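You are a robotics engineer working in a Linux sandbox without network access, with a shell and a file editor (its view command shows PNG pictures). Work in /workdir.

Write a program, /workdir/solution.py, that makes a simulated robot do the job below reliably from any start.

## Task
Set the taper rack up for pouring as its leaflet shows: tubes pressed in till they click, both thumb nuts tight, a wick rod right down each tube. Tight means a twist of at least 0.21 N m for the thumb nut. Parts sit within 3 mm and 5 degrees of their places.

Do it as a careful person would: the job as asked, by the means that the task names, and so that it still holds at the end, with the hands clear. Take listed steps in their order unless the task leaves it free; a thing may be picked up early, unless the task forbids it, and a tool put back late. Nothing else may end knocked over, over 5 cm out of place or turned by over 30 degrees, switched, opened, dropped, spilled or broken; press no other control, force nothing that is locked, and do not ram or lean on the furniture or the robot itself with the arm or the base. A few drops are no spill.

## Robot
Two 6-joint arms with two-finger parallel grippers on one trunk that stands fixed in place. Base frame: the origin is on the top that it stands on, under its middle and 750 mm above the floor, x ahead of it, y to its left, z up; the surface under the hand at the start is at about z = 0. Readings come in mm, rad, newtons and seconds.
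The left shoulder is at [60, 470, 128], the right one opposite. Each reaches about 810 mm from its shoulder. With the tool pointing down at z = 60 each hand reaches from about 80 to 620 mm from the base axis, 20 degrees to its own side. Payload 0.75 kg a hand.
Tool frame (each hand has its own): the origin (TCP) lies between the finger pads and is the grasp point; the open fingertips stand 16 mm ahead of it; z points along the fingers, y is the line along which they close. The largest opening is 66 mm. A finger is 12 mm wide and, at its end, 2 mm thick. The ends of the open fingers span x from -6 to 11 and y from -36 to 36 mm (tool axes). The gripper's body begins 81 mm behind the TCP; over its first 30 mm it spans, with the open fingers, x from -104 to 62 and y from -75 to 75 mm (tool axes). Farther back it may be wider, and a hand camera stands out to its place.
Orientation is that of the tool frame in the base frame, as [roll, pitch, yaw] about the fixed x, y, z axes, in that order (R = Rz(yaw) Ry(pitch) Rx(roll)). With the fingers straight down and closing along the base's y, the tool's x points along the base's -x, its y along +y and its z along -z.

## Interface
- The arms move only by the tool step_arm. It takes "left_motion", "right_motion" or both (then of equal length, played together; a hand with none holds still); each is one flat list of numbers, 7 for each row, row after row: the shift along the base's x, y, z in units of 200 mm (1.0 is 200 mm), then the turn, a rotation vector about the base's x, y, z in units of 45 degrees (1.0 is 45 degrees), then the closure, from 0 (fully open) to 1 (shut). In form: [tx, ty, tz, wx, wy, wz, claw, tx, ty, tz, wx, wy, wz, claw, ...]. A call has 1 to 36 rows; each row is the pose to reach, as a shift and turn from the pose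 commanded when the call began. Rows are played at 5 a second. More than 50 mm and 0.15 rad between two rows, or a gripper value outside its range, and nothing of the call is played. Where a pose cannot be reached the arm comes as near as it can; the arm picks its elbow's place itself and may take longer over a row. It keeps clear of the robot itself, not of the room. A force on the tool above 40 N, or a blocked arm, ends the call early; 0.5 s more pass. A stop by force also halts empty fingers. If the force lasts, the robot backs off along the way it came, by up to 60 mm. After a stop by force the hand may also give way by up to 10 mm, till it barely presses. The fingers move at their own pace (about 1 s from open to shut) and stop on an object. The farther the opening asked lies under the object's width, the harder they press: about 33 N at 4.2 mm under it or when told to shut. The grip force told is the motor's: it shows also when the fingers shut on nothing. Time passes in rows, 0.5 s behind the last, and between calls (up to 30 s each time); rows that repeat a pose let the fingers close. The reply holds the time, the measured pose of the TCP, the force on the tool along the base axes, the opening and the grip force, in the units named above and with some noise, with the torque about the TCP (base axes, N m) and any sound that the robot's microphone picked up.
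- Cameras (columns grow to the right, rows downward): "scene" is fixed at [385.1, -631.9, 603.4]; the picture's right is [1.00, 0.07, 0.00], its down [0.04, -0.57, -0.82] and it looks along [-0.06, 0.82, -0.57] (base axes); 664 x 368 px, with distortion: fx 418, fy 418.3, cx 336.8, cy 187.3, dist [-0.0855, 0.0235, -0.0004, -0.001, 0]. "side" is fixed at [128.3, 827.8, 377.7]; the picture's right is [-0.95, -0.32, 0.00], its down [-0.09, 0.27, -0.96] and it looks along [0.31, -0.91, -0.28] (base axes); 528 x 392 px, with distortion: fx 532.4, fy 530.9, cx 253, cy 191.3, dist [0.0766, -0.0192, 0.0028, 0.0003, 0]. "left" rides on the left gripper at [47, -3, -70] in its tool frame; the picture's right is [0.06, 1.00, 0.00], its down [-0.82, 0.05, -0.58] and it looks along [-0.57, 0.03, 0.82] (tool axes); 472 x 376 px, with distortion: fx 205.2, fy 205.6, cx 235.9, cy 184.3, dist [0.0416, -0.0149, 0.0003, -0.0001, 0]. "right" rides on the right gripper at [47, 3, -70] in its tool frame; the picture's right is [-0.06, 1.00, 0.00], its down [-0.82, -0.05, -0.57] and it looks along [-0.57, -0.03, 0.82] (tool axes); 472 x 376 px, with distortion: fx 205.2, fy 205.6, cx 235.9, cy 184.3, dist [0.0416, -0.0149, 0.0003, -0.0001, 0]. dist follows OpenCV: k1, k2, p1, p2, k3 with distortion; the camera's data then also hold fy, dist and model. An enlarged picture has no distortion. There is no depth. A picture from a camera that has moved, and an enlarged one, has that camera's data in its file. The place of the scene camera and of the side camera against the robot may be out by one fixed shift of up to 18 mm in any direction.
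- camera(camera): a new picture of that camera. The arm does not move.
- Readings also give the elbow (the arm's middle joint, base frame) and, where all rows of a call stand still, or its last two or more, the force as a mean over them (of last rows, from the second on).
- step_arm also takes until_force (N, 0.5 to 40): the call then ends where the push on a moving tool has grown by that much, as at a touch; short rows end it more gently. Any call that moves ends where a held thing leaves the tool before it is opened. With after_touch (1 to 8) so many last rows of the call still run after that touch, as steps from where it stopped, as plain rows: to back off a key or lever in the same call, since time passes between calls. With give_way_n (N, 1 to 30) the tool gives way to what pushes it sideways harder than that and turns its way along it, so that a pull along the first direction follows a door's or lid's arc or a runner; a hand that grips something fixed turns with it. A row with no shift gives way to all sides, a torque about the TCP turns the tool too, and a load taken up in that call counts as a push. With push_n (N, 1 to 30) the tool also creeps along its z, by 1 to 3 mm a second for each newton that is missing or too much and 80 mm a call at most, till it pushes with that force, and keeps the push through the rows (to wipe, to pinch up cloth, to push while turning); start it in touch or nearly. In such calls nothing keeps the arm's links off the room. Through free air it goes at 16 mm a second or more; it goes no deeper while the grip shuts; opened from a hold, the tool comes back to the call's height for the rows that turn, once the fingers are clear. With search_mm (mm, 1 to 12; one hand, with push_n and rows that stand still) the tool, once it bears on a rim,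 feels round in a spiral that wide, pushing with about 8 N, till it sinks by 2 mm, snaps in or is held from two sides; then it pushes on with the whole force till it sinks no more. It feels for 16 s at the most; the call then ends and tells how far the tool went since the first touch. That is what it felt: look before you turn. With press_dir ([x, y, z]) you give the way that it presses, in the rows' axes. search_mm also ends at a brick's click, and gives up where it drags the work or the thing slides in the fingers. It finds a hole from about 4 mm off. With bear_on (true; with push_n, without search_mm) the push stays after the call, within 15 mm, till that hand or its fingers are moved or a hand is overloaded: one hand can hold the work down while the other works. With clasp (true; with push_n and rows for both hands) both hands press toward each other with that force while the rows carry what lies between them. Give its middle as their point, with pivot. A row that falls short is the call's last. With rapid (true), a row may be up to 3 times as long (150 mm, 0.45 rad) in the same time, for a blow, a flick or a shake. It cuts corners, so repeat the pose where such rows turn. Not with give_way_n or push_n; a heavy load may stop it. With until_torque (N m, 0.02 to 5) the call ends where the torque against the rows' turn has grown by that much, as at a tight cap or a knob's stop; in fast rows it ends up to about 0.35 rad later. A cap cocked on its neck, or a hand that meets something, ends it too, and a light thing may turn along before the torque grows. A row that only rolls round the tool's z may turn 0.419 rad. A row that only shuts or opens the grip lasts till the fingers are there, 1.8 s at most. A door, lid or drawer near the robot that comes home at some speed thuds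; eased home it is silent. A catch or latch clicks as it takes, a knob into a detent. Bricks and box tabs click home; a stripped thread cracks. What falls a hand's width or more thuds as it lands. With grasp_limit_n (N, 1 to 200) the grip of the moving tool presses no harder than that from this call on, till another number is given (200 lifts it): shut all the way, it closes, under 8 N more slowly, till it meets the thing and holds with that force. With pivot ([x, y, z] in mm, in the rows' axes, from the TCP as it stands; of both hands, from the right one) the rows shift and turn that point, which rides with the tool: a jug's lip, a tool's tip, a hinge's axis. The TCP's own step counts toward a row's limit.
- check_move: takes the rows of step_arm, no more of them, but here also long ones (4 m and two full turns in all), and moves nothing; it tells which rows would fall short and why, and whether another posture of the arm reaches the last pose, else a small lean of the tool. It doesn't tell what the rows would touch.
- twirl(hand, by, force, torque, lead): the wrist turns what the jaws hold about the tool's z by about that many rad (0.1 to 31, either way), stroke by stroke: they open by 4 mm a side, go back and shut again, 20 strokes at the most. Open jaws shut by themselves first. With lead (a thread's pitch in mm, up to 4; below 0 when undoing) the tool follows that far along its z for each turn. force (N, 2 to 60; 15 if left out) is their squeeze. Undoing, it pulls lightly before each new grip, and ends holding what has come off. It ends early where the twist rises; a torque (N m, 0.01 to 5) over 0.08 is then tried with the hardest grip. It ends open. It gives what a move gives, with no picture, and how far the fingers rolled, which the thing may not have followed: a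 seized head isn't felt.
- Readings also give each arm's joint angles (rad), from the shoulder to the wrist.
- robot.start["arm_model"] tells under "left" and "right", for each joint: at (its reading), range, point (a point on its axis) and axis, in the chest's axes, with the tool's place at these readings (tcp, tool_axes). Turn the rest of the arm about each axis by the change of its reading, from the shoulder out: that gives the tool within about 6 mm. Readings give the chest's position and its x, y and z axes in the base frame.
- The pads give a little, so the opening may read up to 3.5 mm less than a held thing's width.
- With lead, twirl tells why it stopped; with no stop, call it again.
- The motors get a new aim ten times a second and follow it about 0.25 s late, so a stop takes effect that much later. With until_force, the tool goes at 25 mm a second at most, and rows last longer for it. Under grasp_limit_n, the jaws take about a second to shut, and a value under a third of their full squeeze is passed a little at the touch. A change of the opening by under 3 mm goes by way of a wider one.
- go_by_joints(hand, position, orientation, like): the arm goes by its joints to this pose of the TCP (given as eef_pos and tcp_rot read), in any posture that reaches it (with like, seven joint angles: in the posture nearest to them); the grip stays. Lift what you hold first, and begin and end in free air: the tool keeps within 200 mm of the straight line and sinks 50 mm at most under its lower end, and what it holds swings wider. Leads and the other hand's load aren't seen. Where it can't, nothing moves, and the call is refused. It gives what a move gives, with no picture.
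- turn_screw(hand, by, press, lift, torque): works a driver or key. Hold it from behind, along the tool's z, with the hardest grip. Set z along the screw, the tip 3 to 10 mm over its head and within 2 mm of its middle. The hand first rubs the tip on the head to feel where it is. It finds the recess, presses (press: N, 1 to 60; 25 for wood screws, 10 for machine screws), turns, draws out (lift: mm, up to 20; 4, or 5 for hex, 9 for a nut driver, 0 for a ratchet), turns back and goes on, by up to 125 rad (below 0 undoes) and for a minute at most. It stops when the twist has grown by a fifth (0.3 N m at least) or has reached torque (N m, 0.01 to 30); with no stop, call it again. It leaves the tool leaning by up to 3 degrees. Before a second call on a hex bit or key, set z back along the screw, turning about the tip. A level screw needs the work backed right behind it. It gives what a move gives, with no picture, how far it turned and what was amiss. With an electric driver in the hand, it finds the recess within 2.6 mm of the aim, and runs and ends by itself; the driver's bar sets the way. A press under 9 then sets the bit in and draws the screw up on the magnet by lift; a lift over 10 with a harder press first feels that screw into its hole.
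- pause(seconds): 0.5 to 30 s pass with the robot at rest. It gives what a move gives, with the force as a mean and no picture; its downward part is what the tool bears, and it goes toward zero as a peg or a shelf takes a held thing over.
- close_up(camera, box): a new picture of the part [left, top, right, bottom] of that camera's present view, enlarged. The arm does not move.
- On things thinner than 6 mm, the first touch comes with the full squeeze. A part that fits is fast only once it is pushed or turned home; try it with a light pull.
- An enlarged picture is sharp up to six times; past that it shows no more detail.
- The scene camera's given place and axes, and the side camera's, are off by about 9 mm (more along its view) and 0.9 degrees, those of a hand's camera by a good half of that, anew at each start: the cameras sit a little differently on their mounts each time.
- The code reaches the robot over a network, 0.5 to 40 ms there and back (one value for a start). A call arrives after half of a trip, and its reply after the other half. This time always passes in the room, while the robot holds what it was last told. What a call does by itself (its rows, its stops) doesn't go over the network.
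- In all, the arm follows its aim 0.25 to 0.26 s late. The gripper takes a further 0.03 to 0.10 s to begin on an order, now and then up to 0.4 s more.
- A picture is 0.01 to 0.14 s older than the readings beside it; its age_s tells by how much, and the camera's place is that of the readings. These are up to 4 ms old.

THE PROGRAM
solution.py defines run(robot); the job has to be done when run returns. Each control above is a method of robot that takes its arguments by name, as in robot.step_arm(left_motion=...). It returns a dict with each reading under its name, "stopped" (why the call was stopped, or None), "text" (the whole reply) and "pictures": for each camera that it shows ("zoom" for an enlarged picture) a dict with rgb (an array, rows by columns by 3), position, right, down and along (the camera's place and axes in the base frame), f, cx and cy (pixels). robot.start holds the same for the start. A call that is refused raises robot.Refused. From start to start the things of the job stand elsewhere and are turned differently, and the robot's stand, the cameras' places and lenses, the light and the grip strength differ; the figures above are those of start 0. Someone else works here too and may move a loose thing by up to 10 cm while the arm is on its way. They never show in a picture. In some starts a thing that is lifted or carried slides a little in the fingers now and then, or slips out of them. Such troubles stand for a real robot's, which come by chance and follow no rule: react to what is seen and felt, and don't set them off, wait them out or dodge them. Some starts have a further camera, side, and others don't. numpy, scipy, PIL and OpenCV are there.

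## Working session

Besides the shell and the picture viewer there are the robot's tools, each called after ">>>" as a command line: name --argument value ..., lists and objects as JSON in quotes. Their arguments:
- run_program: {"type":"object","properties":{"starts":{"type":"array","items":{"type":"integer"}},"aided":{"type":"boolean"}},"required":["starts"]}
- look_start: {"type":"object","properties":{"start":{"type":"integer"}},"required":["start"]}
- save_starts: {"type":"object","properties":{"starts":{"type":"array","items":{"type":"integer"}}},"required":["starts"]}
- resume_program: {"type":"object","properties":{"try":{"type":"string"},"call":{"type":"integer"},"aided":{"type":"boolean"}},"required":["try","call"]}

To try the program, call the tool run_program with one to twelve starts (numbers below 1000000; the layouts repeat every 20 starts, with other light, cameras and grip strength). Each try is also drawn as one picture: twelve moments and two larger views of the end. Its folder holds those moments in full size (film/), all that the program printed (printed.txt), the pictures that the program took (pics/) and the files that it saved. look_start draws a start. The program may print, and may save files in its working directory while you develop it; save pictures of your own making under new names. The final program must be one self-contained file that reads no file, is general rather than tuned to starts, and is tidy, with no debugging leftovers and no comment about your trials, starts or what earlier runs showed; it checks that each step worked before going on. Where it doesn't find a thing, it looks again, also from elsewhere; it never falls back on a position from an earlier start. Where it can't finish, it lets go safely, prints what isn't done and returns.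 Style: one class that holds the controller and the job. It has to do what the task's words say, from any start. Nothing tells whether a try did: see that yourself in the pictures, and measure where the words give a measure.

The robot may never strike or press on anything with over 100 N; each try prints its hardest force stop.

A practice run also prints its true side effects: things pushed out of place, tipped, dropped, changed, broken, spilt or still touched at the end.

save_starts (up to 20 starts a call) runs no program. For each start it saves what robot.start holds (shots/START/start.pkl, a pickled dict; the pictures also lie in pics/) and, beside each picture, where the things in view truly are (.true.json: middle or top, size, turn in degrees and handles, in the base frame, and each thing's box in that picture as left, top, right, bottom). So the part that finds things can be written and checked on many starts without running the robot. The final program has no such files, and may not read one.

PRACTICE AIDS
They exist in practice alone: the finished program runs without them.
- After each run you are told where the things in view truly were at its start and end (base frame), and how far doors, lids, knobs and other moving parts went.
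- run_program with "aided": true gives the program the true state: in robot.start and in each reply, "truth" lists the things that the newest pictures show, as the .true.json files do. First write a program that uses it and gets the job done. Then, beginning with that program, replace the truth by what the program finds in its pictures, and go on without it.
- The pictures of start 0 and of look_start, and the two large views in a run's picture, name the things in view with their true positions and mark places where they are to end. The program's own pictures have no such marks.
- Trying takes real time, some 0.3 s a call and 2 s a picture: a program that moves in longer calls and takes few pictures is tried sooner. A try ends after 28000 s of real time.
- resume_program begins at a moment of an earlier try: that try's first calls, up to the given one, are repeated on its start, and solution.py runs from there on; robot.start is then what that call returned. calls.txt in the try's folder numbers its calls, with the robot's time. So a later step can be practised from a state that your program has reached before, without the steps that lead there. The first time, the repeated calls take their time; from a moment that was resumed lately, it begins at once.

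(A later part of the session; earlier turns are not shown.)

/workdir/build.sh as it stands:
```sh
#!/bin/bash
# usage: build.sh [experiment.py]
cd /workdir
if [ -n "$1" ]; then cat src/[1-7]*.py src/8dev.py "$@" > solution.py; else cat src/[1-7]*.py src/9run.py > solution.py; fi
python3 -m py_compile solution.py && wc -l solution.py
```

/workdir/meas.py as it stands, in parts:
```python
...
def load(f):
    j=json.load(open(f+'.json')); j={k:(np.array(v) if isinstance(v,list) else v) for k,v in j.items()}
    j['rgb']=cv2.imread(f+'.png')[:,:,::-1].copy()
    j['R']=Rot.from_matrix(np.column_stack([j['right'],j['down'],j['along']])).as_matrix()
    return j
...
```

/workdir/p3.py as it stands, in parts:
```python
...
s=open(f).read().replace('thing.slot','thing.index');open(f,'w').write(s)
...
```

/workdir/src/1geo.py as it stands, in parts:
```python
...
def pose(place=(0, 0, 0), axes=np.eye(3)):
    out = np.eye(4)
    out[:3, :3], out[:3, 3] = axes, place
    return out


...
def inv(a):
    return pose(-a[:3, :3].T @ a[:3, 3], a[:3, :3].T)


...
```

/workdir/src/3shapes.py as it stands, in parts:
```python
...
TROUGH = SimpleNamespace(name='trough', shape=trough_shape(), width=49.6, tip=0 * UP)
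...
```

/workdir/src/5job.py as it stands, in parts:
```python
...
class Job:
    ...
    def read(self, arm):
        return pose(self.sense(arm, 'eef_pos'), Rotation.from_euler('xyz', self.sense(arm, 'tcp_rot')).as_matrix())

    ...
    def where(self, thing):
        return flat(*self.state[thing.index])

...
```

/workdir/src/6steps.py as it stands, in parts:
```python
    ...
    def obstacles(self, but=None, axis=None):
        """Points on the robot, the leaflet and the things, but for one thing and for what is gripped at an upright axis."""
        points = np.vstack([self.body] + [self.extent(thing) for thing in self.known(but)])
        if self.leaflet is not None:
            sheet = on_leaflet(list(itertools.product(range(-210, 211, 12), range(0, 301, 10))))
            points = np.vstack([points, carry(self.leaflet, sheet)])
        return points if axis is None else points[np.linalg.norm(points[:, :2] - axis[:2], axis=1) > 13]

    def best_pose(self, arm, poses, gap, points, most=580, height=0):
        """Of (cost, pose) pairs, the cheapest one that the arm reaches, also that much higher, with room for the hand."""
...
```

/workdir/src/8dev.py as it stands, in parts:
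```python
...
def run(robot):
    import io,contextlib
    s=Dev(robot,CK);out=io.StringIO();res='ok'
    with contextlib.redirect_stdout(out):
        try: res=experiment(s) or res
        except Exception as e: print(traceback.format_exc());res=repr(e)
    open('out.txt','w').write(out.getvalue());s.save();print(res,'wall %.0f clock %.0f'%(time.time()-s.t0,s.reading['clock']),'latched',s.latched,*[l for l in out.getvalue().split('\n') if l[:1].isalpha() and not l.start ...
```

>>> run_program --starts '[121,124,140,141,142,143,145,146,147,148,149,150]'

```text
start 121: the program ran to its end; ended at 1150 s after 722 calls; force stops 0; side effects: none; picture: runs/041_start121/film.png
truly, at the start (base frame, mm): rack base middle [418.0, 41.0, 59.0], turned -58.0 degrees; wick rod middle [405.0, -206.0, 71.0], turned 128.0 degrees; wick rod middle [371.0, -162.0, 71.0], turned 128.0 degrees; wick rod middle [326.0, -194.0, 71.0], turned 128.0 degrees; wick rod middle [360.0, -240.0, 71.0], turned 128.0 degrees; pouring trough middle [169.0, 44.0, 10.0], turned -119.0 degrees; mould tube middle [315.0, 288.0, 59.0], turned 71.0 degrees; mould tube middle [333.0, 340.0, 59.0], turned 71.0 degrees; mould tube middle [280.0, 359.0, 59.0], turned 71.0 degrees; mould tube middle [262.0, 306.0, 59.0], turned 71.0 degrees; thumb nut middle [182.0, 214.0, 8.0], turned 33.0 degrees; thumb nut middle [204.0, -135.0, 8.0], turned -142.0 degrees; tube block middle [297.0, 323.0, 11.0], turned -109.0 degrees; rod block middle [366.0, -200.0, 20.0], turned -52.0 degrees; taper rack leaflet middle [640.0, 67.0, 133.0], turned -91.0 degrees; lantern post middle [410.0, -380.0, 69.0], turned -90.0 degrees
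truly, at the end (base frame, mm): rack base middle [393.0, 26.0, 59.0], turned -72.0 degrees; wick rod middle [399.0, 7.0, 75.0], turned 150.0 degrees; wick rod middle [411.0, -31.0, 75.0], turned 127.0 degrees; wick rod middle [387.0, 44.0, 75.0], turned 134.0 degrees; wick rod middle [375.0, 83.0, 75.0], turned 105.0 degrees; pouring trough middle [393.0, 25.0, 108.0], turned -72.0 degrees; mould tube middle [375.0, 83.0, 57.0], turned 57.0 degrees; mould tube middle [387.0, 45.0, 57.0], turned 74.0 degrees; mould tube middle [411.0, -32.0, 57.0], turned 53.0 degrees; mould tube middle [399.0, 7.0, 57.0], turned 148.0 degrees; thumb nut middle [358.0, 135.0, 114.0], turned -128.0 degrees; thumb nut middle [428.0, -84.0, 114.0], turned 20.0 degrees; lantern post middle [410.0, -380.0, 69.0], turned -90.0 degrees; lantern post middle [410.0, -440.0, 69.0], turned -90.0 degrees; lantern roof middle [295.0, -420.0, 32.0], turned -85.0 degrees; lantern post middle [470.0, -380.0, 69.0], turned -90.0 degrees
ok | wall 1165 clock 1150 | latched | 4 | Trying again: the tube has left the fingers. | twist [0.28] None | Trying again: the hand met something in its way. | twist [0.28] None | The rack is set up.

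start 124: the program ran to its end; ended at 718 s after 438 calls; force stops 0; side effects: none; picture: runs/041_start124/film.png
truly, at the start (base frame, mm): rack base middle [395.0, 77.0, 59.0], turned -99.0 degrees; wick rod middle [453.0, -184.0, 71.0], turned 94.0 degrees; wick rod middle [449.0, -129.0, 71.0], turned 94.0 degrees; wick rod middle [395.0, -130.0, 71.0], turned 94.0 degrees; wick rod middle [397.0, -187.0, 71.0], turned 94.0 degrees; pouring trough middle [186.0, 133.0, 10.0], turned -160.0 degrees; mould tube middle [433.0, 270.0, 59.0], turned 98.0 degrees; mould tube middle [425.0, 325.0, 59.0], turned 98.0 degrees; mould tube middle [369.0, 318.0, 59.0], turned 98.0 degrees; mould tube middle [377.0, 262.0, 59.0], turned 98.0 degrees; thumb nut middle [176.0, 245.0, 8.0], turned 85.0 degrees; thumb nut middle [269.0, -126.0, 8.0], turned -3.0 degrees; rod block middle [424.0, -157.0, 20.0], turned -86.0 degrees; tube block middle [401.0, 294.0, 11.0], turned -82.0 degrees; taper rack leaflet middle [612.0, -32.0, 133.0], turned -92.0 degrees; lantern post middle [410.0, -380.0, 69.0], turned -90.0 degrees
truly, at the end (base frame, mm): rack base middle [395.0, 77.0, 59.0], turned -99.0 degrees; wick rod middle [393.0, 57.0, 75.0], turned 126.0 degrees; wick rod middle [386.0, 17.0, 75.0], turned 98.0 degrees; wick rod middle [398.0, 97.0, 75.0], turned 113.0 degrees; wick rod middle [404.0, 136.0, 75.0], turned 129.0 degrees; pouring trough middle [395.0, 77.0, 108.0], turned -99.0 degrees; mould tube middle [404.0, 136.0, 57.0], turned 52.0 degrees; mould tube middle [398.0, 97.0, 57.0], turned 61.0 degrees; mould tube middle [386.0, 18.0, 57.0], turned 70.0 degrees; mould tube middle [392.0, 57.0, 57.0], turned 60.0 degrees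; thumb nut middle [412.0, 191.0, 114.0], turned 118.0 degrees; thumb nut middle [378.0, -37.0, 114.0], turned -179.0 degrees; lantern post middle [410.0, -380.0, 69.0], turned -90.0 degrees; lantern post middle [410.0, -440.0, 69.0], turned -90.0 degrees; lantern roof middle [295.0, -420.0, 32.0], turned -85.0 degrees; lantern post middle [470.0, -380.0, 69.0], turned -90.0 degrees
ok | wall 814 clock 718 | latched | 4 | twist [0.38] None | twist [0.38] None | The rack is set up.

start 140: the program ran to its end; ended at 794 s after 475 calls; force stops 0; side effects: none; picture: runs/041_start140/film.png
truly, at the start (base frame, mm): rack base middle [428.0, 67.0, 59.0], turned -95.0 degrees; wick rod middle [450.0, -219.0, 71.0], turned 111.0 degrees; wick rod middle [430.0, -167.0, 71.0], turned 111.0 degrees; wick rod middle [379.0, -185.0, 71.0], turned 111.0 degrees; wick rod middle [398.0, -238.0, 71.0], turned 111.0 degrees; pouring trough middle [145.0, 189.0, 10.0], turned 70.0 degrees; mould tube middle [478.0, 301.0, 59.0], turned 106.0 degrees; mould tube middle [463.0, 355.0, 59.0], turned 106.0 degrees; mould tube middle [409.0, 340.0, 59.0], turned 106.0 degrees; mould tube middle [424.0, 286.0, 59.0], turned 106.0 degrees; thumb nut middle [318.0, 288.0, 8.0], turned 50.0 degrees; thumb nut middle [286.0, 17.0, 8.0], turned 78.0 degrees; tube block middle [444.0, 321.0, 11.0], turned -74.0 degrees; rod block middle [415.0, -202.0, 20.0], turned -69.0 degrees; taper rack leaflet middle [630.0, 198.0, 133.0], turned -87.0 degrees; lantern post middle [410.0, -380.0, 69.0], turned -90.0 degrees
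truly, at the end (base frame, mm): rack base middle [404.0, 65.0, 59.0], turned -106.0 degrees; wick rod middle [399.0, 46.0, 75.0], turned 104.0 degrees; wick rod middle [389.0, 8.0, 75.0], turned 132.0 degrees; wick rod middle [410.0, 84.0, 75.0], turned 141.0 degrees; wick rod middle [421.0, 123.0, 75.0], turned 177.0 degrees; pouring trough middle [405.0, 65.0, 108.0], turned 74.0 degrees; mould tube middle [421.0, 123.0, 57.0], turned 44.0 degrees; mould tube middle [410.0, 84.0, 57.0], turned 54.0 degrees; mould tube middle [388.0, 7.0, 57.0], turned 71.0 degrees; mould tube middle [399.0, 46.0, 57.0], turned 61.0 degrees; thumb nut middle [435.0, 176.0, 114.0], turned -137.0 degrees; thumb nut middle [374.0, -46.0, 114.0], turned 177.0 degrees; lantern post middle [410.0, -380.0, 69.0], turned -90.0 degrees; lantern post middle [410.0, -440.0, 69.0], turned -90.0 degrees; lantern roof middle [295.0, -420.0, 32.0], turned -85.0 degrees; lantern post middle [470.0, -380.0, 69.0], turned -90.0 degrees
ok | wall 842 clock 794 | latched | 4 | twist [0.38] None | twist [0.38] None | The rack is set up.

start 141: the program ran to its end; ended at 784 s after 474 calls; force stops 0; side effects: none; picture: runs/041_start141/film.png
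truly, at the start (base frame, mm): rack base middle [418.0, 41.0, 59.0], turned -58.0 degrees; wick rod middle [405.0, -206.0, 71.0], turned 128.0 degrees; wick rod middle [371.0, -162.0, 71.0], turned 128.0 degrees; wick rod middle [326.0, -194.0, 71.0], turned 128.0 degrees; wick rod middle [360.0, -240.0, 71.0], turned 128.0 degrees; pouring trough middle [169.0, 44.0, 10.0], turned -119.0 degrees; mould tube middle [314.0, 288.0, 59.0], turned 71.0 degrees; mould tube middle [333.0, 341.0, 59.0], turned 71.0 degrees; mould tube middle [280.0, 359.0, 59.0], turned 71.0 degrees; mould tube middle [262.0, 306.0, 59.0], turned 71.0 degrees; thumb nut middle [182.0, 214.0, 8.0], turned 33.0 degrees; thumb nut middle [204.0, -134.0, 8.0], turned -142.0 degrees; tube block middle [297.0, 323.0, 11.0], turned -109.0 degrees; rod block middle [366.0, -200.0, 20.0], turned -52.0 degrees; taper rack leaflet middle [640.0, 67.0, 133.0], turned -91.0 degrees; lantern post middle [410.0, -380.0, 69.0], turned -90.0 degrees
truly, at the end (base frame, mm): rack base middle [383.0, 22.0, 59.0], turned -77.0 degrees; wick rod middle [388.0, 2.0, 75.0], turned 150.0 degrees; wick rod middle [397.0, -37.0, 75.0], turned 135.0 degrees; wick rod middle [379.0, 41.0, 75.0], turned 143.0 degrees; wick rod middle [369.0, 80.0, 75.0], turned 127.0 degrees; pouring trough middle [383.0, 21.0, 108.0], turned -77.0 degrees; mould tube middle [369.0, 80.0, 57.0], turned 56.0 degrees; mould tube middle [379.0, 41.0, 57.0], turned 75.0 degrees; mould tube middle [397.0, -37.0, 57.0], turned 52.0 degrees; mould tube middle [388.0, 2.0, 57.0], turned 55.0 degrees; thumb nut middle [357.0, 134.0, 114.0], turned 85.0 degrees; thumb nut middle [409.0, -90.0, 114.0], turned 148.0 degrees; lantern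 post middle [410.0, -380.0, 69.0], turned -90.0 degrees; lantern post middle [410.0, -440.0, 69.0], turned -90.0 degrees; lantern roof middle [295.0, -420.0, 32.0], turned -85.0 degrees; lantern post middle [470.0, -380.0, 69.0], turned -90.0 degrees
ok | wall 829 clock 784 | latched | 4 | twist [0.38] None | twist [0.38] None | The rack is set up.

start 142: the program ran to its end; ended at 762 s after 465 calls; force stops 0; side effects: none; picture: runs/041_start142/film.png
truly, at the start (base frame, mm): rack base middle [360.0, 52.0, 59.0], turned -77.0 degrees; wick rod middle [476.0, -222.0, 71.0], turned 90.0 degrees; wick rod middle [476.0, -166.0, 71.0], turned 90.0 degrees; wick rod middle [421.0, -164.0, 71.0], turned 90.0 degrees; wick rod middle [420.0, -221.0, 71.0], turned 90.0 degrees; pouring trough middle [159.0, 161.0, 10.0], turned 112.0 degrees; mould tube middle [465.0, 306.0, 59.0], turned 95.0 degrees; mould tube middle [461.0, 361.0, 59.0], turned 95.0 degrees; mould tube middle [405.0, 357.0, 59.0], turned 95.0 degrees; mould tube middle [409.0, 301.0, 59.0], turned 95.0 degrees; thumb nut middle [265.0, 188.0, 8.0], turned -164.0 degrees; thumb nut middle [227.0, -1.0, 8.0], turned -90.0 degrees; tube block middle [435.0, 331.0, 11.0], turned -85.0 degrees; rod block middle [449.0, -193.0, 20.0], turned -90.0 degrees; taper rack leaflet middle [631.0, 34.0, 133.0], turned -86.0 degrees; lantern post middle [410.0, -380.0, 69.0], turned -90.0 degrees
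truly, at the end (base frame, mm): rack base middle [359.0, 52.0, 59.0], turned -77.0 degrees; wick rod middle [364.0, 32.0, 75.0], turned 124.0 degrees; wick rod middle [373.0, -7.0, 75.0], turned 111.0 degrees; wick rod middle [355.0, 71.0, 75.0], turned 57.0 degrees; wick rod middle [346.0, 110.0, 75.0], turned 145.0 degrees; pouring trough middle [360.0, 51.0, 108.0], turned 103.0 degrees; mould tube middle [346.0, 110.0, 57.0], turned 65.0 degrees; mould tube middle [355.0, 71.0, 57.0], turned 76.0 degrees; mould tube middle [373.0, -7.0, 57.0], turned 54.0 degrees; mould tube middle [364.0, 32.0, 57.0], turned 65.0 degrees; thumb nut middle [385.0, -60.0, 114.0], turned -69.0 degrees; thumb nut middle [334.0, 164.0, 114.0], turned 113.0 degrees; lantern post middle [410.0, -380.0, 69.0], turned -90.0 degrees; lantern post middle [410.0, -440.0, 69.0], turned -90.0 degrees; lantern roof middle [295.0, -420.0, 32.0], turned -85.0 degrees; lantern post middle [470.0, -380.0, 69.0], turned -90.0 degrees
ok | wall 811 clock 762 | latched | 4 | twist [0.38] None | Trying again: the nut is no longer where it was seen. | Trying again: the nut has been moved. | twist [0.38] None | The rack is set up.

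start 143: the program ran to its end; ended at 753 s after 474 calls; force stops 0; side effects: none; picture: runs/041_start143/film.png
truly, at the start (base frame, mm): rack base middle [391.0, 61.0, 59.0], turned 92.0 degrees; wick rod middle [420.0, -216.0, 71.0], turned 57.0 degrees; wick rod middle [451.0, -170.0, 71.0], turned 57.0 degrees; wick rod middle [406.0, -138.0, 71.0], turned 57.0 degrees; wick rod middle [374.0, -184.0, 71.0], turned 57.0 degrees; pouring trough middle [194.0, 89.0, 10.0], turned -123.0 degrees; mould tube middle [477.0, 280.0, 59.0], turned 92.0 degrees; mould tube middle [475.0, 336.0, 59.0], turned 92.0 degrees; mould tube middle [419.0, 334.0, 59.0], turned 92.0 degrees; mould tube middle [421.0, 278.0, 59.0], turned 92.0 degrees; thumb nut middle [228.0, 299.0, 8.0], turned -120.0 degrees; thumb nut middle [189.0, -72.0, 8.0], turned 116.0 degrees; tube block middle [448.0, 307.0, 11.0], turned -88.0 degrees; rod block middle [413.0, -177.0, 20.0], turned -123.0 degrees; taper rack leaflet middle [637.0, 57.0, 133.0], turned -92.0 degrees; lantern post middle [410.0, -380.0, 69.0], turned -90.0 degrees
truly, at the end (base frame, mm): rack base middle [391.0, 60.0, 59.0], turned 92.0 degrees; wick rod middle [390.0, 80.0, 75.0], turned 111.0 degrees; wick rod middle [393.0, 0.0, 75.0], turned 81.0 degrees; wick rod middle [392.0, 40.0, 75.0], turned 61.0 degrees; wick rod middle [389.0, 121.0, 75.0], turned 56.0 degrees; pouring trough middle [391.0, 61.0, 108.0], turned -88.0 degrees; mould tube middle [389.0, 120.0, 57.0], turned 57.0 degrees; mould tube middle [390.0, 80.0, 57.0], turned 71.0 degrees; mould tube middle [393.0, 1.0, 57.0], turned 59.0 degrees; mould tube middle [391.0, 41.0, 57.0], turned 69.0 degrees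; thumb nut middle [387.0, 175.0, 114.0], turned 58.0 degrees; thumb nut middle [394.0, -54.0, 114.0], turned -85.0 degrees; lantern post middle [410.0, -380.0, 69.0], turned -90.0 degrees; lantern post middle [410.0, -440.0, 69.0], turned -90.0 degrees; lantern roof middle [295.0, -420.0, 32.0], turned -85.0 degrees; lantern post middle [470.0, -380.0, 69.0], turned -90.0 degrees
ok | wall 815 clock 753 | latched | 4 | twist [0.32] None | twist [0.34] None | The rack is set up.

start 145: the program ran to its end; ended at 836 s after 508 calls; force stops 0; side effects: none; picture: runs/041_start145/film.png
truly, at the start (base frame, mm): rack base middle [316.0, 111.0, 59.0], turned -94.0 degrees; wick rod middle [332.0, -141.0, 71.0], turned 89.0 degrees; wick rod middle [334.0, -86.0, 71.0], turned 89.0 degrees; wick rod middle [279.0, -83.0, 71.0], turned 89.0 degrees; wick rod middle [276.0, -139.0, 71.0], turned 89.0 degrees; pouring trough middle [207.0, 136.0, 10.0], turned -99.0 degrees; mould tube middle [356.0, 323.0, 59.0], turned 64.0 degrees; mould tube middle [381.0, 373.0, 59.0], turned 64.0 degrees; mould tube middle [330.0, 398.0, 59.0], turned 64.0 degrees; mould tube middle [306.0, 347.0, 59.0], turned 64.0 degrees; thumb nut middle [111.0, 297.0, 8.0], turned -121.0 degrees; thumb nut middle [206.0, -141.0, 8.0], turned 165.0 degrees; lantern post middle [420.0, -390.0, 69.0], turned -90.0 degrees; lantern post middle [360.0, -390.0, 69.0], turned -90.0 degrees; lantern post middle [420.0, -330.0, 69.0], turned -90.0 degrees; lantern post middle [360.0, -330.0, 69.0], turned -90.0 degrees
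truly, at the end (base frame, mm): rack base middle [316.0, 111.0, 59.0], turned -94.0 degrees; wick rod middle [315.0, 91.0, 75.0], turned 123.0 degrees; wick rod middle [312.0, 52.0, 75.0], turned 134.0 degrees; wick rod middle [321.0, 171.0, 75.0], turned 125.0 degrees; wick rod middle [317.0, 131.0, 75.0], turned 144.0 degrees; pouring trough middle [316.0, 111.0, 108.0], turned -94.0 degrees; mould tube middle [321.0, 171.0, 57.0], turned 16.0 degrees; mould tube middle [318.0, 131.0, 57.0], turned -22.0 degrees; mould tube middle [312.0, 52.0, 57.0], turned -11.0 degrees; mould tube middle [315.0, 91.0, 57.0], turned 25.0 degrees; thumb nut middle [325.0, 226.0, 114.0], turned -89.0 degrees; thumb nut middle [308.0, -3.0, 114.0], turned 106.0 degrees; lantern post middle [360.0, -390.0, 69.0], turned -90.0 degrees; lantern post middle [360.0, -330.0, 69.0], turned -90.0 degrees; lantern post middle [420.0, -390.0, 69.0], turned -90.0 degrees; lantern post middle [420.0, -330.0, 69.0], turned -90.0 degrees
ok | wall 903 clock 836 | latched | 4 | Trying again: the trough has left the fingers. | twist [0.34] None | twist [0.34] None | The rack is set up.

start 146: the program ran to its end; ended at 821 s after 501 calls; force stops 0; side effects: none; picture: runs/041_start146/film.png
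truly, at the start (base frame, mm): rack base middle [416.0, 80.0, 59.0], turned -78.0 degrees; wick rod middle [488.0, -212.0, 71.0], turned 96.0 degrees; wick rod middle [482.0, -156.0, 71.0], turned 96.0 degrees; wick rod middle [427.0, -160.0, 71.0], turned 96.0 degrees; wick rod middle [432.0, -216.0, 71.0], turned 96.0 degrees; pouring trough middle [295.0, 164.0, 10.0], turned -84.0 degrees; mould tube middle [453.0, 275.0, 59.0], turned 66.0 degrees; mould tube middle [476.0, 326.0, 59.0], turned 66.0 degrees; mould tube middle [425.0, 350.0, 59.0], turned 66.0 degrees; mould tube middle [402.0, 299.0, 59.0], turned 66.0 degrees; thumb nut middle [188.0, 216.0, 8.0], turned -32.0 degrees; thumb nut middle [349.0, -170.0, 8.0], turned -128.0 degrees; rod block middle [458.0, -186.0, 20.0], turned -84.0 degrees; tube block middle [439.0, 312.0, 11.0], turned -114.0 degrees; lantern post middle [410.0, -380.0, 69.0], turned -90.0 degrees; lantern post middle [470.0, -380.0, 69.0], turned -90.0 degrees
truly, at the end (base frame, mm): rack base middle [384.0, 71.0, 59.0], turned -93.0 degrees; wick rod middle [383.0, 51.0, 75.0], turned 109.0 degrees; wick rod middle [381.0, 11.0, 75.0], turned 74.0 degrees; wick rod middle [384.0, 91.0, 75.0], turned 98.0 degrees; wick rod middle [387.0, 131.0, 75.0], turned 130.0 degrees; pouring trough middle [384.0, 71.0, 108.0], turned -93.0 degrees; mould tube middle [385.0, 91.0, 57.0], turned 63.0 degrees; mould tube middle [387.0, 131.0, 57.0], turned 17.0 degrees; mould tube middle [383.0, 51.0, 57.0], turned 21.0 degrees; mould tube middle [381.0, 11.0, 57.0], turned 7.0 degrees; thumb nut middle [390.0, 186.0, 114.0], turned -45.0 degrees; thumb nut middle [378.0, -44.0, 114.0], turned -168.0 degrees; lantern post middle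 [410.0, -380.0, 69.0], turned -90.0 degrees; lantern post middle [410.0, -440.0, 69.0], turned -90.0 degrees; lantern roof middle [295.0, -420.0, 32.0], turned -85.0 degrees; lantern post middle [470.0, -380.0, 69.0], turned -90.0 degrees
ok | wall 882 clock 821 | latched | 4 | twist [0.34] None | twist [0.38] None | The rack is set up.

start 147: the program ran to its end; ended at 920 s after 560 calls; force stops 0; side effects: none; picture: runs/041_start147/film.png
truly, at the start (base frame, mm): rack base middle [418.0, 62.0, 59.0], turned -109.0 degrees; wick rod middle [469.0, -185.0, 71.0], turned 86.0 degrees; wick rod middle [473.0, -130.0, 71.0], turned 86.0 degrees; wick rod middle [419.0, -124.0, 71.0], turned 86.0 degrees; wick rod middle [413.0, -180.0, 71.0], turned 86.0 degrees; pouring trough middle [223.0, 63.0, 10.0], turned -88.0 degrees; mould tube middle [432.0, 304.0, 59.0], turned 127.0 degrees; mould tube middle [399.0, 348.0, 59.0], turned 127.0 degrees; mould tube middle [354.0, 315.0, 59.0], turned 127.0 degrees; mould tube middle [388.0, 270.0, 59.0], turned 127.0 degrees; thumb nut middle [138.0, 166.0, 8.0], turned -159.0 degrees; thumb nut middle [295.0, -62.0, 8.0], turned 121.0 degrees; rod block middle [444.0, -155.0, 20.0], turned -94.0 degrees; tube block middle [393.0, 309.0, 11.0], turned -53.0 degrees; taper rack leaflet middle [647.0, 87.0, 133.0], turned -90.0 degrees; lantern post middle [410.0, -380.0, 69.0], turned -90.0 degrees
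truly, at the end (base frame, mm): rack base middle [418.0, 62.0, 59.0], turned -109.0 degrees; wick rod middle [424.0, 81.0, 75.0], turned 74.0 degrees; wick rod middle [397.0, 5.0, 75.0], turned 61.0 degrees; wick rod middle [411.0, 42.0, 75.0], turned 102.0 degrees; wick rod middle [437.0, 118.0, 75.0], turned 125.0 degrees; pouring trough middle [418.0, 62.0, 108.0], turned -109.0 degrees; mould tube middle [437.0, 118.0, 57.0], turned 52.0 degrees; mould tube middle [411.0, 43.0, 57.0], turned 64.0 degrees; mould tube middle [398.0, 5.0, 57.0], turned 99.0 degrees; mould tube middle [424.0, 81.0, 57.0], turned 58.0 degrees; thumb nut middle [456.0, 170.0, 114.0], turned 61.0 degrees; thumb nut middle [379.0, -47.0, 114.0], turned -69.0 degrees; lantern post middle [410.0, -380.0, 69.0], turned -90.0 degrees; lantern post middle [410.0, -440.0, 69.0], turned -90.0 degrees; lantern roof middle [295.0, -420.0, 32.0], turned -85.0 degrees; lantern post middle [470.0, -380.0, 69.0], turned -90.0 degrees
ok | wall 959 clock 920 | latched | 4 | Trying again: the trough is no longer where it was seen. | Trying again: the trough has been moved. | twist [0.28] None | twist [0.38] None | The rack is set up.

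start 148: the program ran to its end; ended at 982 s after 635 calls; force stops 0; side effects: none; picture: runs/041_start148/film.png
truly, at the start (base frame, mm): rack base middle [384.0, 80.0, 59.0], turned -93.0 degrees; wick rod middle [463.0, -214.0, 71.0], turned 99.0 degrees; wick rod middle [455.0, -158.0, 71.0], turned 99.0 degrees; wick rod middle [401.0, -165.0, 71.0], turned 99.0 degrees; wick rod middle [407.0, -220.0, 71.0], turned 99.0 degrees; pouring trough middle [224.0, 75.0, 10.0], turned -130.0 degrees; mould tube middle [431.0, 294.0, 59.0], turned 73.0 degrees; mould tube middle [447.0, 347.0, 59.0], turned 73.0 degrees; mould tube middle [394.0, 364.0, 59.0], turned 73.0 degrees; mould tube middle [377.0, 311.0, 59.0], turned 73.0 degrees; thumb nut middle [214.0, 266.0, 8.0], turned 80.0 degrees; thumb nut middle [301.0, -182.0, 8.0], turned 162.0 degrees; tube block middle [412.0, 329.0, 11.0], turned -107.0 degrees; rod block middle [432.0, -189.0, 20.0], turned -81.0 degrees; taper rack leaflet middle [642.0, 24.0, 133.0], turned -91.0 degrees; lantern post middle [410.0, -380.0, 69.0], turned -90.0 degrees
truly, at the end (base frame, mm): rack base middle [384.0, 80.0, 59.0], turned -94.0 degrees; wick rod middle [382.0, 60.0, 75.0], turned 150.0 degrees; wick rod middle [380.0, 20.0, 75.0], turned 160.0 degrees; wick rod middle [385.0, 100.0, 75.0], turned 155.0 degrees; wick rod middle [387.0, 140.0, 75.0], turned 151.0 degrees; pouring trough middle [384.0, 80.0, 108.0], turned -94.0 degrees; mould tube middle [388.0, 140.0, 57.0], turned 33.0 degrees; mould tube middle [385.0, 100.0, 57.0], turned 62.0 degrees; mould tube middle [380.0, 20.0, 57.0], turned 64.0 degrees; mould tube middle [383.0, 60.0, 57.0], turned 28.0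 degrees; thumb nut middle [391.0, 195.0, 114.0], turned 48.0 degrees; thumb nut middle [377.0, -35.0, 114.0], turned -45.0 degrees; lantern post middle [410.0, -380.0, 69.0], turned -90.0 degrees; lantern post middle [410.0, -440.0, 69.0], turned -90.0 degrees; lantern roof middle [295.0, -420.0, 32.0], turned -85.0 degrees; lantern post middle [470.0, -380.0, 69.0], turned -90.0 degrees
ok | wall 1014 clock 982 | latched | 4 | twist [0.24] None | twist [0.24] None | The rack is set up.

start 149: the program ran to its end; ended at 731 s after 457 calls; force stops 0; side effects: none; picture: runs/041_start149/film.png
truly, at the start (base frame, mm): rack base middle [316.0, 46.0, 59.0], turned 23.0 degrees; wick rod middle [420.0, -139.0, 71.0], turned 121.0 degrees; wick rod middle [392.0, -91.0, 71.0], turned 121.0 degrees; wick rod middle [344.0, -117.0, 71.0], turned 121.0 degrees; wick rod middle [371.0, -166.0, 71.0], turned 121.0 degrees; pouring trough middle [125.0, 207.0, 10.0], turned 170.0 degrees; mould tube middle [430.0, 360.0, 59.0], turned 119.0 degrees; mould tube middle [402.0, 408.0, 59.0], turned 119.0 degrees; mould tube middle [353.0, 381.0, 59.0], turned 119.0 degrees; mould tube middle [381.0, 332.0, 59.0], turned 119.0 degrees; thumb nut middle [166.0, 325.0, 8.0], turned 113.0 degrees; thumb nut middle [138.0, 63.0, 8.0], turned 30.0 degrees; rod block middle [382.0, -128.0, 20.0], turned -59.0 degrees; tube block middle [391.0, 370.0, 11.0], turned -61.0 degrees; taper rack leaflet middle [581.0, 40.0, 133.0], turned -93.0 degrees; lantern post middle [360.0, -330.0, 69.0], turned -90.0 degrees
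truly, at the end (base frame, mm): rack base middle [316.0, 46.0, 59.0], turned 23.0 degrees; wick rod middle [298.0, 38.0, 75.0], turned 131.0 degrees; wick rod middle [260.0, 23.0, 75.0], turned 171.0 degrees; wick rod middle [335.0, 54.0, 75.0], turned 135.0 degrees; wick rod middle [371.0, 70.0, 75.0], turned 157.0 degrees; pouring trough middle [315.0, 46.0, 108.0], turned -157.0 degrees; mould tube middle [261.0, 23.0, 57.0], turned 136.0 degrees; mould tube middle [297.0, 38.0, 57.0], turned 129.0 degrees; mould tube middle [371.0, 69.0, 57.0], turned 90.0 degrees; mould tube middle [334.0, 54.0, 57.0], turned 137.0 degrees; thumb nut middle [422.0, 91.0, 114.0], turned 47.0 degrees; thumb nut middle [210.0, 1.0, 114.0], turned -5.0 degrees; lantern post middle [360.0, -390.0, 69.0], turned -90.0 degrees; lantern post middle [360.0, -330.0, 69.0], turned -90.0 degrees; lantern post middle [420.0, -390.0, 69.0], turned -90.0 degrees; lantern post middle [420.0, -330.0, 69.0], turned -90.0 degrees
ok | wall 808 clock 731 | latched | 4 | twist [0.34] None | twist [0.38] None | The rack is set up.

start 150: the program ran to its end; ended at 789 s after 486 calls; force stops 0; side effects: none; picture: runs/041_start150/film.png
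truly, at the start (base frame, mm): rack base middle [399.0, 64.0, 59.0], turned 115.0 degrees; wick rod middle [363.0, -224.0, 71.0], turned 73.0 degrees; wick rod middle [380.0, -171.0, 71.0], turned 73.0 degrees; wick rod middle [328.0, -153.0, 71.0], turned 73.0 degrees; wick rod middle [309.0, -206.0, 71.0], turned 73.0 degrees; pouring trough middle [270.0, 70.0, 10.0], turned -90.0 degrees; mould tube middle [338.0, 295.0, 59.0], turned 60.0 degrees; mould tube middle [366.0, 343.0, 59.0], turned 60.0 degrees; mould tube middle [318.0, 372.0, 59.0], turned 60.0 degrees; mould tube middle [290.0, 323.0, 59.0], turned 60.0 degrees; thumb nut middle [209.0, 289.0, 8.0], turned -18.0 degrees; thumb nut middle [178.0, 57.0, 8.0], turned 65.0 degrees; lantern post middle [410.0, -440.0, 69.0], turned -90.0 degrees; lantern post middle [470.0, -440.0, 69.0], turned -90.0 degrees; lantern post middle [410.0, -380.0, 69.0], turned -90.0 degrees; lantern post middle [470.0, -380.0, 69.0], turned -90.0 degrees
truly, at the end (base frame, mm): rack base middle [366.0, 48.0, 59.0], turned 98.0 degrees; wick rod middle [363.0, 69.0, 75.0], turned 114.0 degrees; wick rod middle [374.0, -11.0, 75.0], turned 49.0 degrees; wick rod middle [369.0, 28.0, 75.0], turned 34.0 degrees; wick rod middle [357.0, 108.0, 75.0], turned 116.0 degrees; pouring trough middle [365.0, 49.0, 108.0], turned -82.0 degrees; mould tube middle [358.0, 108.0, 57.0], turned 30.0 degrees; mould tube middle [363.0, 68.0, 57.0], turned -1.0 degrees; mould tube middle [369.0, 29.0, 57.0], turned 24.0 degrees; mould tube middle [374.0, -11.0, 57.0], turned 7.0 degrees; thumb nut middle [350.0, 162.0, 114.0], turned 162.0 degrees; thumb nut middle [382.0, -65.0, 114.0], turned -29.0 degrees; lantern post middle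 [410.0, -380.0, 69.0], turned -90.0 degrees; lantern post middle [410.0, -440.0, 69.0], turned -90.0 degrees; lantern roof middle [295.0, -420.0, 32.0], turned -85.0 degrees; tube block middle [328.0, 334.0, 11.0], turned -121.0 degrees
ok | wall 859 clock 789 | latched | 4 | Trying again: the trough is no longer where it was seen. | Trying again: the trough has been moved. | twist [0.34] None | twist [0.38] None | The rack is set up.
```

```bash
cd /workdir; cp -r src old/src32; cat > x_slide.py <<'E'
def experiment(s):
    rng=np.random.default_rng(int(abs(s.reading['left_eef_pos'][0]*10+s.reading['right_eef_pos'][1]*100+s.reading['pictures']['left']['rgb'].sum())))
    def d():
        k=int(rng.choice([0,1,1,2,2]));return k,round(rng.uniform(*[(.5,1),(.2,1),(.1,.8)][k]),2)
    all_={('tube',int(rng.integers(1,5))):d(),('nut',int(rng.integers(1,3))):d(),('rod',int(rng.integers(1,5))):d()}
    skip=int(rng.integers(3));s.drops={k:v for i,(k,v) in enumerate(all_.items()) if i!=skip}
    dx=rng.choice([-1,1])*rng.uniform(34,72);old=s.grasp;done=[]
    def grasp(arm,goal,gap,part,where,*a,**k):
        if part is TROUGH and not done:
            for x in (dx,-dx,dx/2,-dx/2):
                g=where@pose((x,0,0))@inv(where)@goal
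                if s.best_pose(arm,[(0,g)],62,s.obstacles(but=s.trough),585,45)[0]<4:
                    old(arm,g,gap,part,where,*a,**k);done.append(1);arm.load.held=arm.load.held@pose((x,0,0));print('slide %.0f'%x);return
        return old(arm,goal,gap,part,where,*a,**k)
    s.grasp=grasp
    print('drops',s.drops);s.run()
E
./build.sh x_slide.py; python3 - <<'E'
import glob,re,numpy as np
o={}
for f in sorted(glob.glob('runs/03[1-9]*/out.txt')+glob.glob('runs/04*/out.txt')):
    v=[np.array(m.split(),float) for m in re.findall(r'rack True \S+ \[([^\]]*)\]',open(f).read())]
    if len(v)>3:o.setdefault(int(f.split('start')[1][:-8])%20,[]).append('%.0f/%.0f'%(np.hypot(*(v[-1]-v[1])[:2]),(v[-1][2]-v[1][2]+90)%180-90))
for k in sorted(o):print(k,*o[k])
E
```

```text
2166 solution.py
0 28/-13 27/-13 27/-12 23/-11
1 36/-18 39/-18 37/-17 40/-17 27/-14 38/-18
2 4/-1 3/-1 4/-0 3/-1
3 5/-1 3/0 6/-1
4 2/-1 4/-1 3/-1 3/-1
5 1/1 2/2 0/2 2/2
6 32/-15 34/-14 31/-12 32/-14
7 3/1 4/1 2/1 3/1
8 1/2 5/2 3/2 1/2
9 5/3 6/4 6/4
10 33/-18 35/-18 35/-19
11 34/-12 31/-11
12 64/-28 58/-26
13 14/7 18/8
14 11/-8 13/-9
15 30/-10 27/-10
16 8/1 6/0
17 4/1 4/2
18 29/-14 29/-13
19 1/-1 3/-1
```

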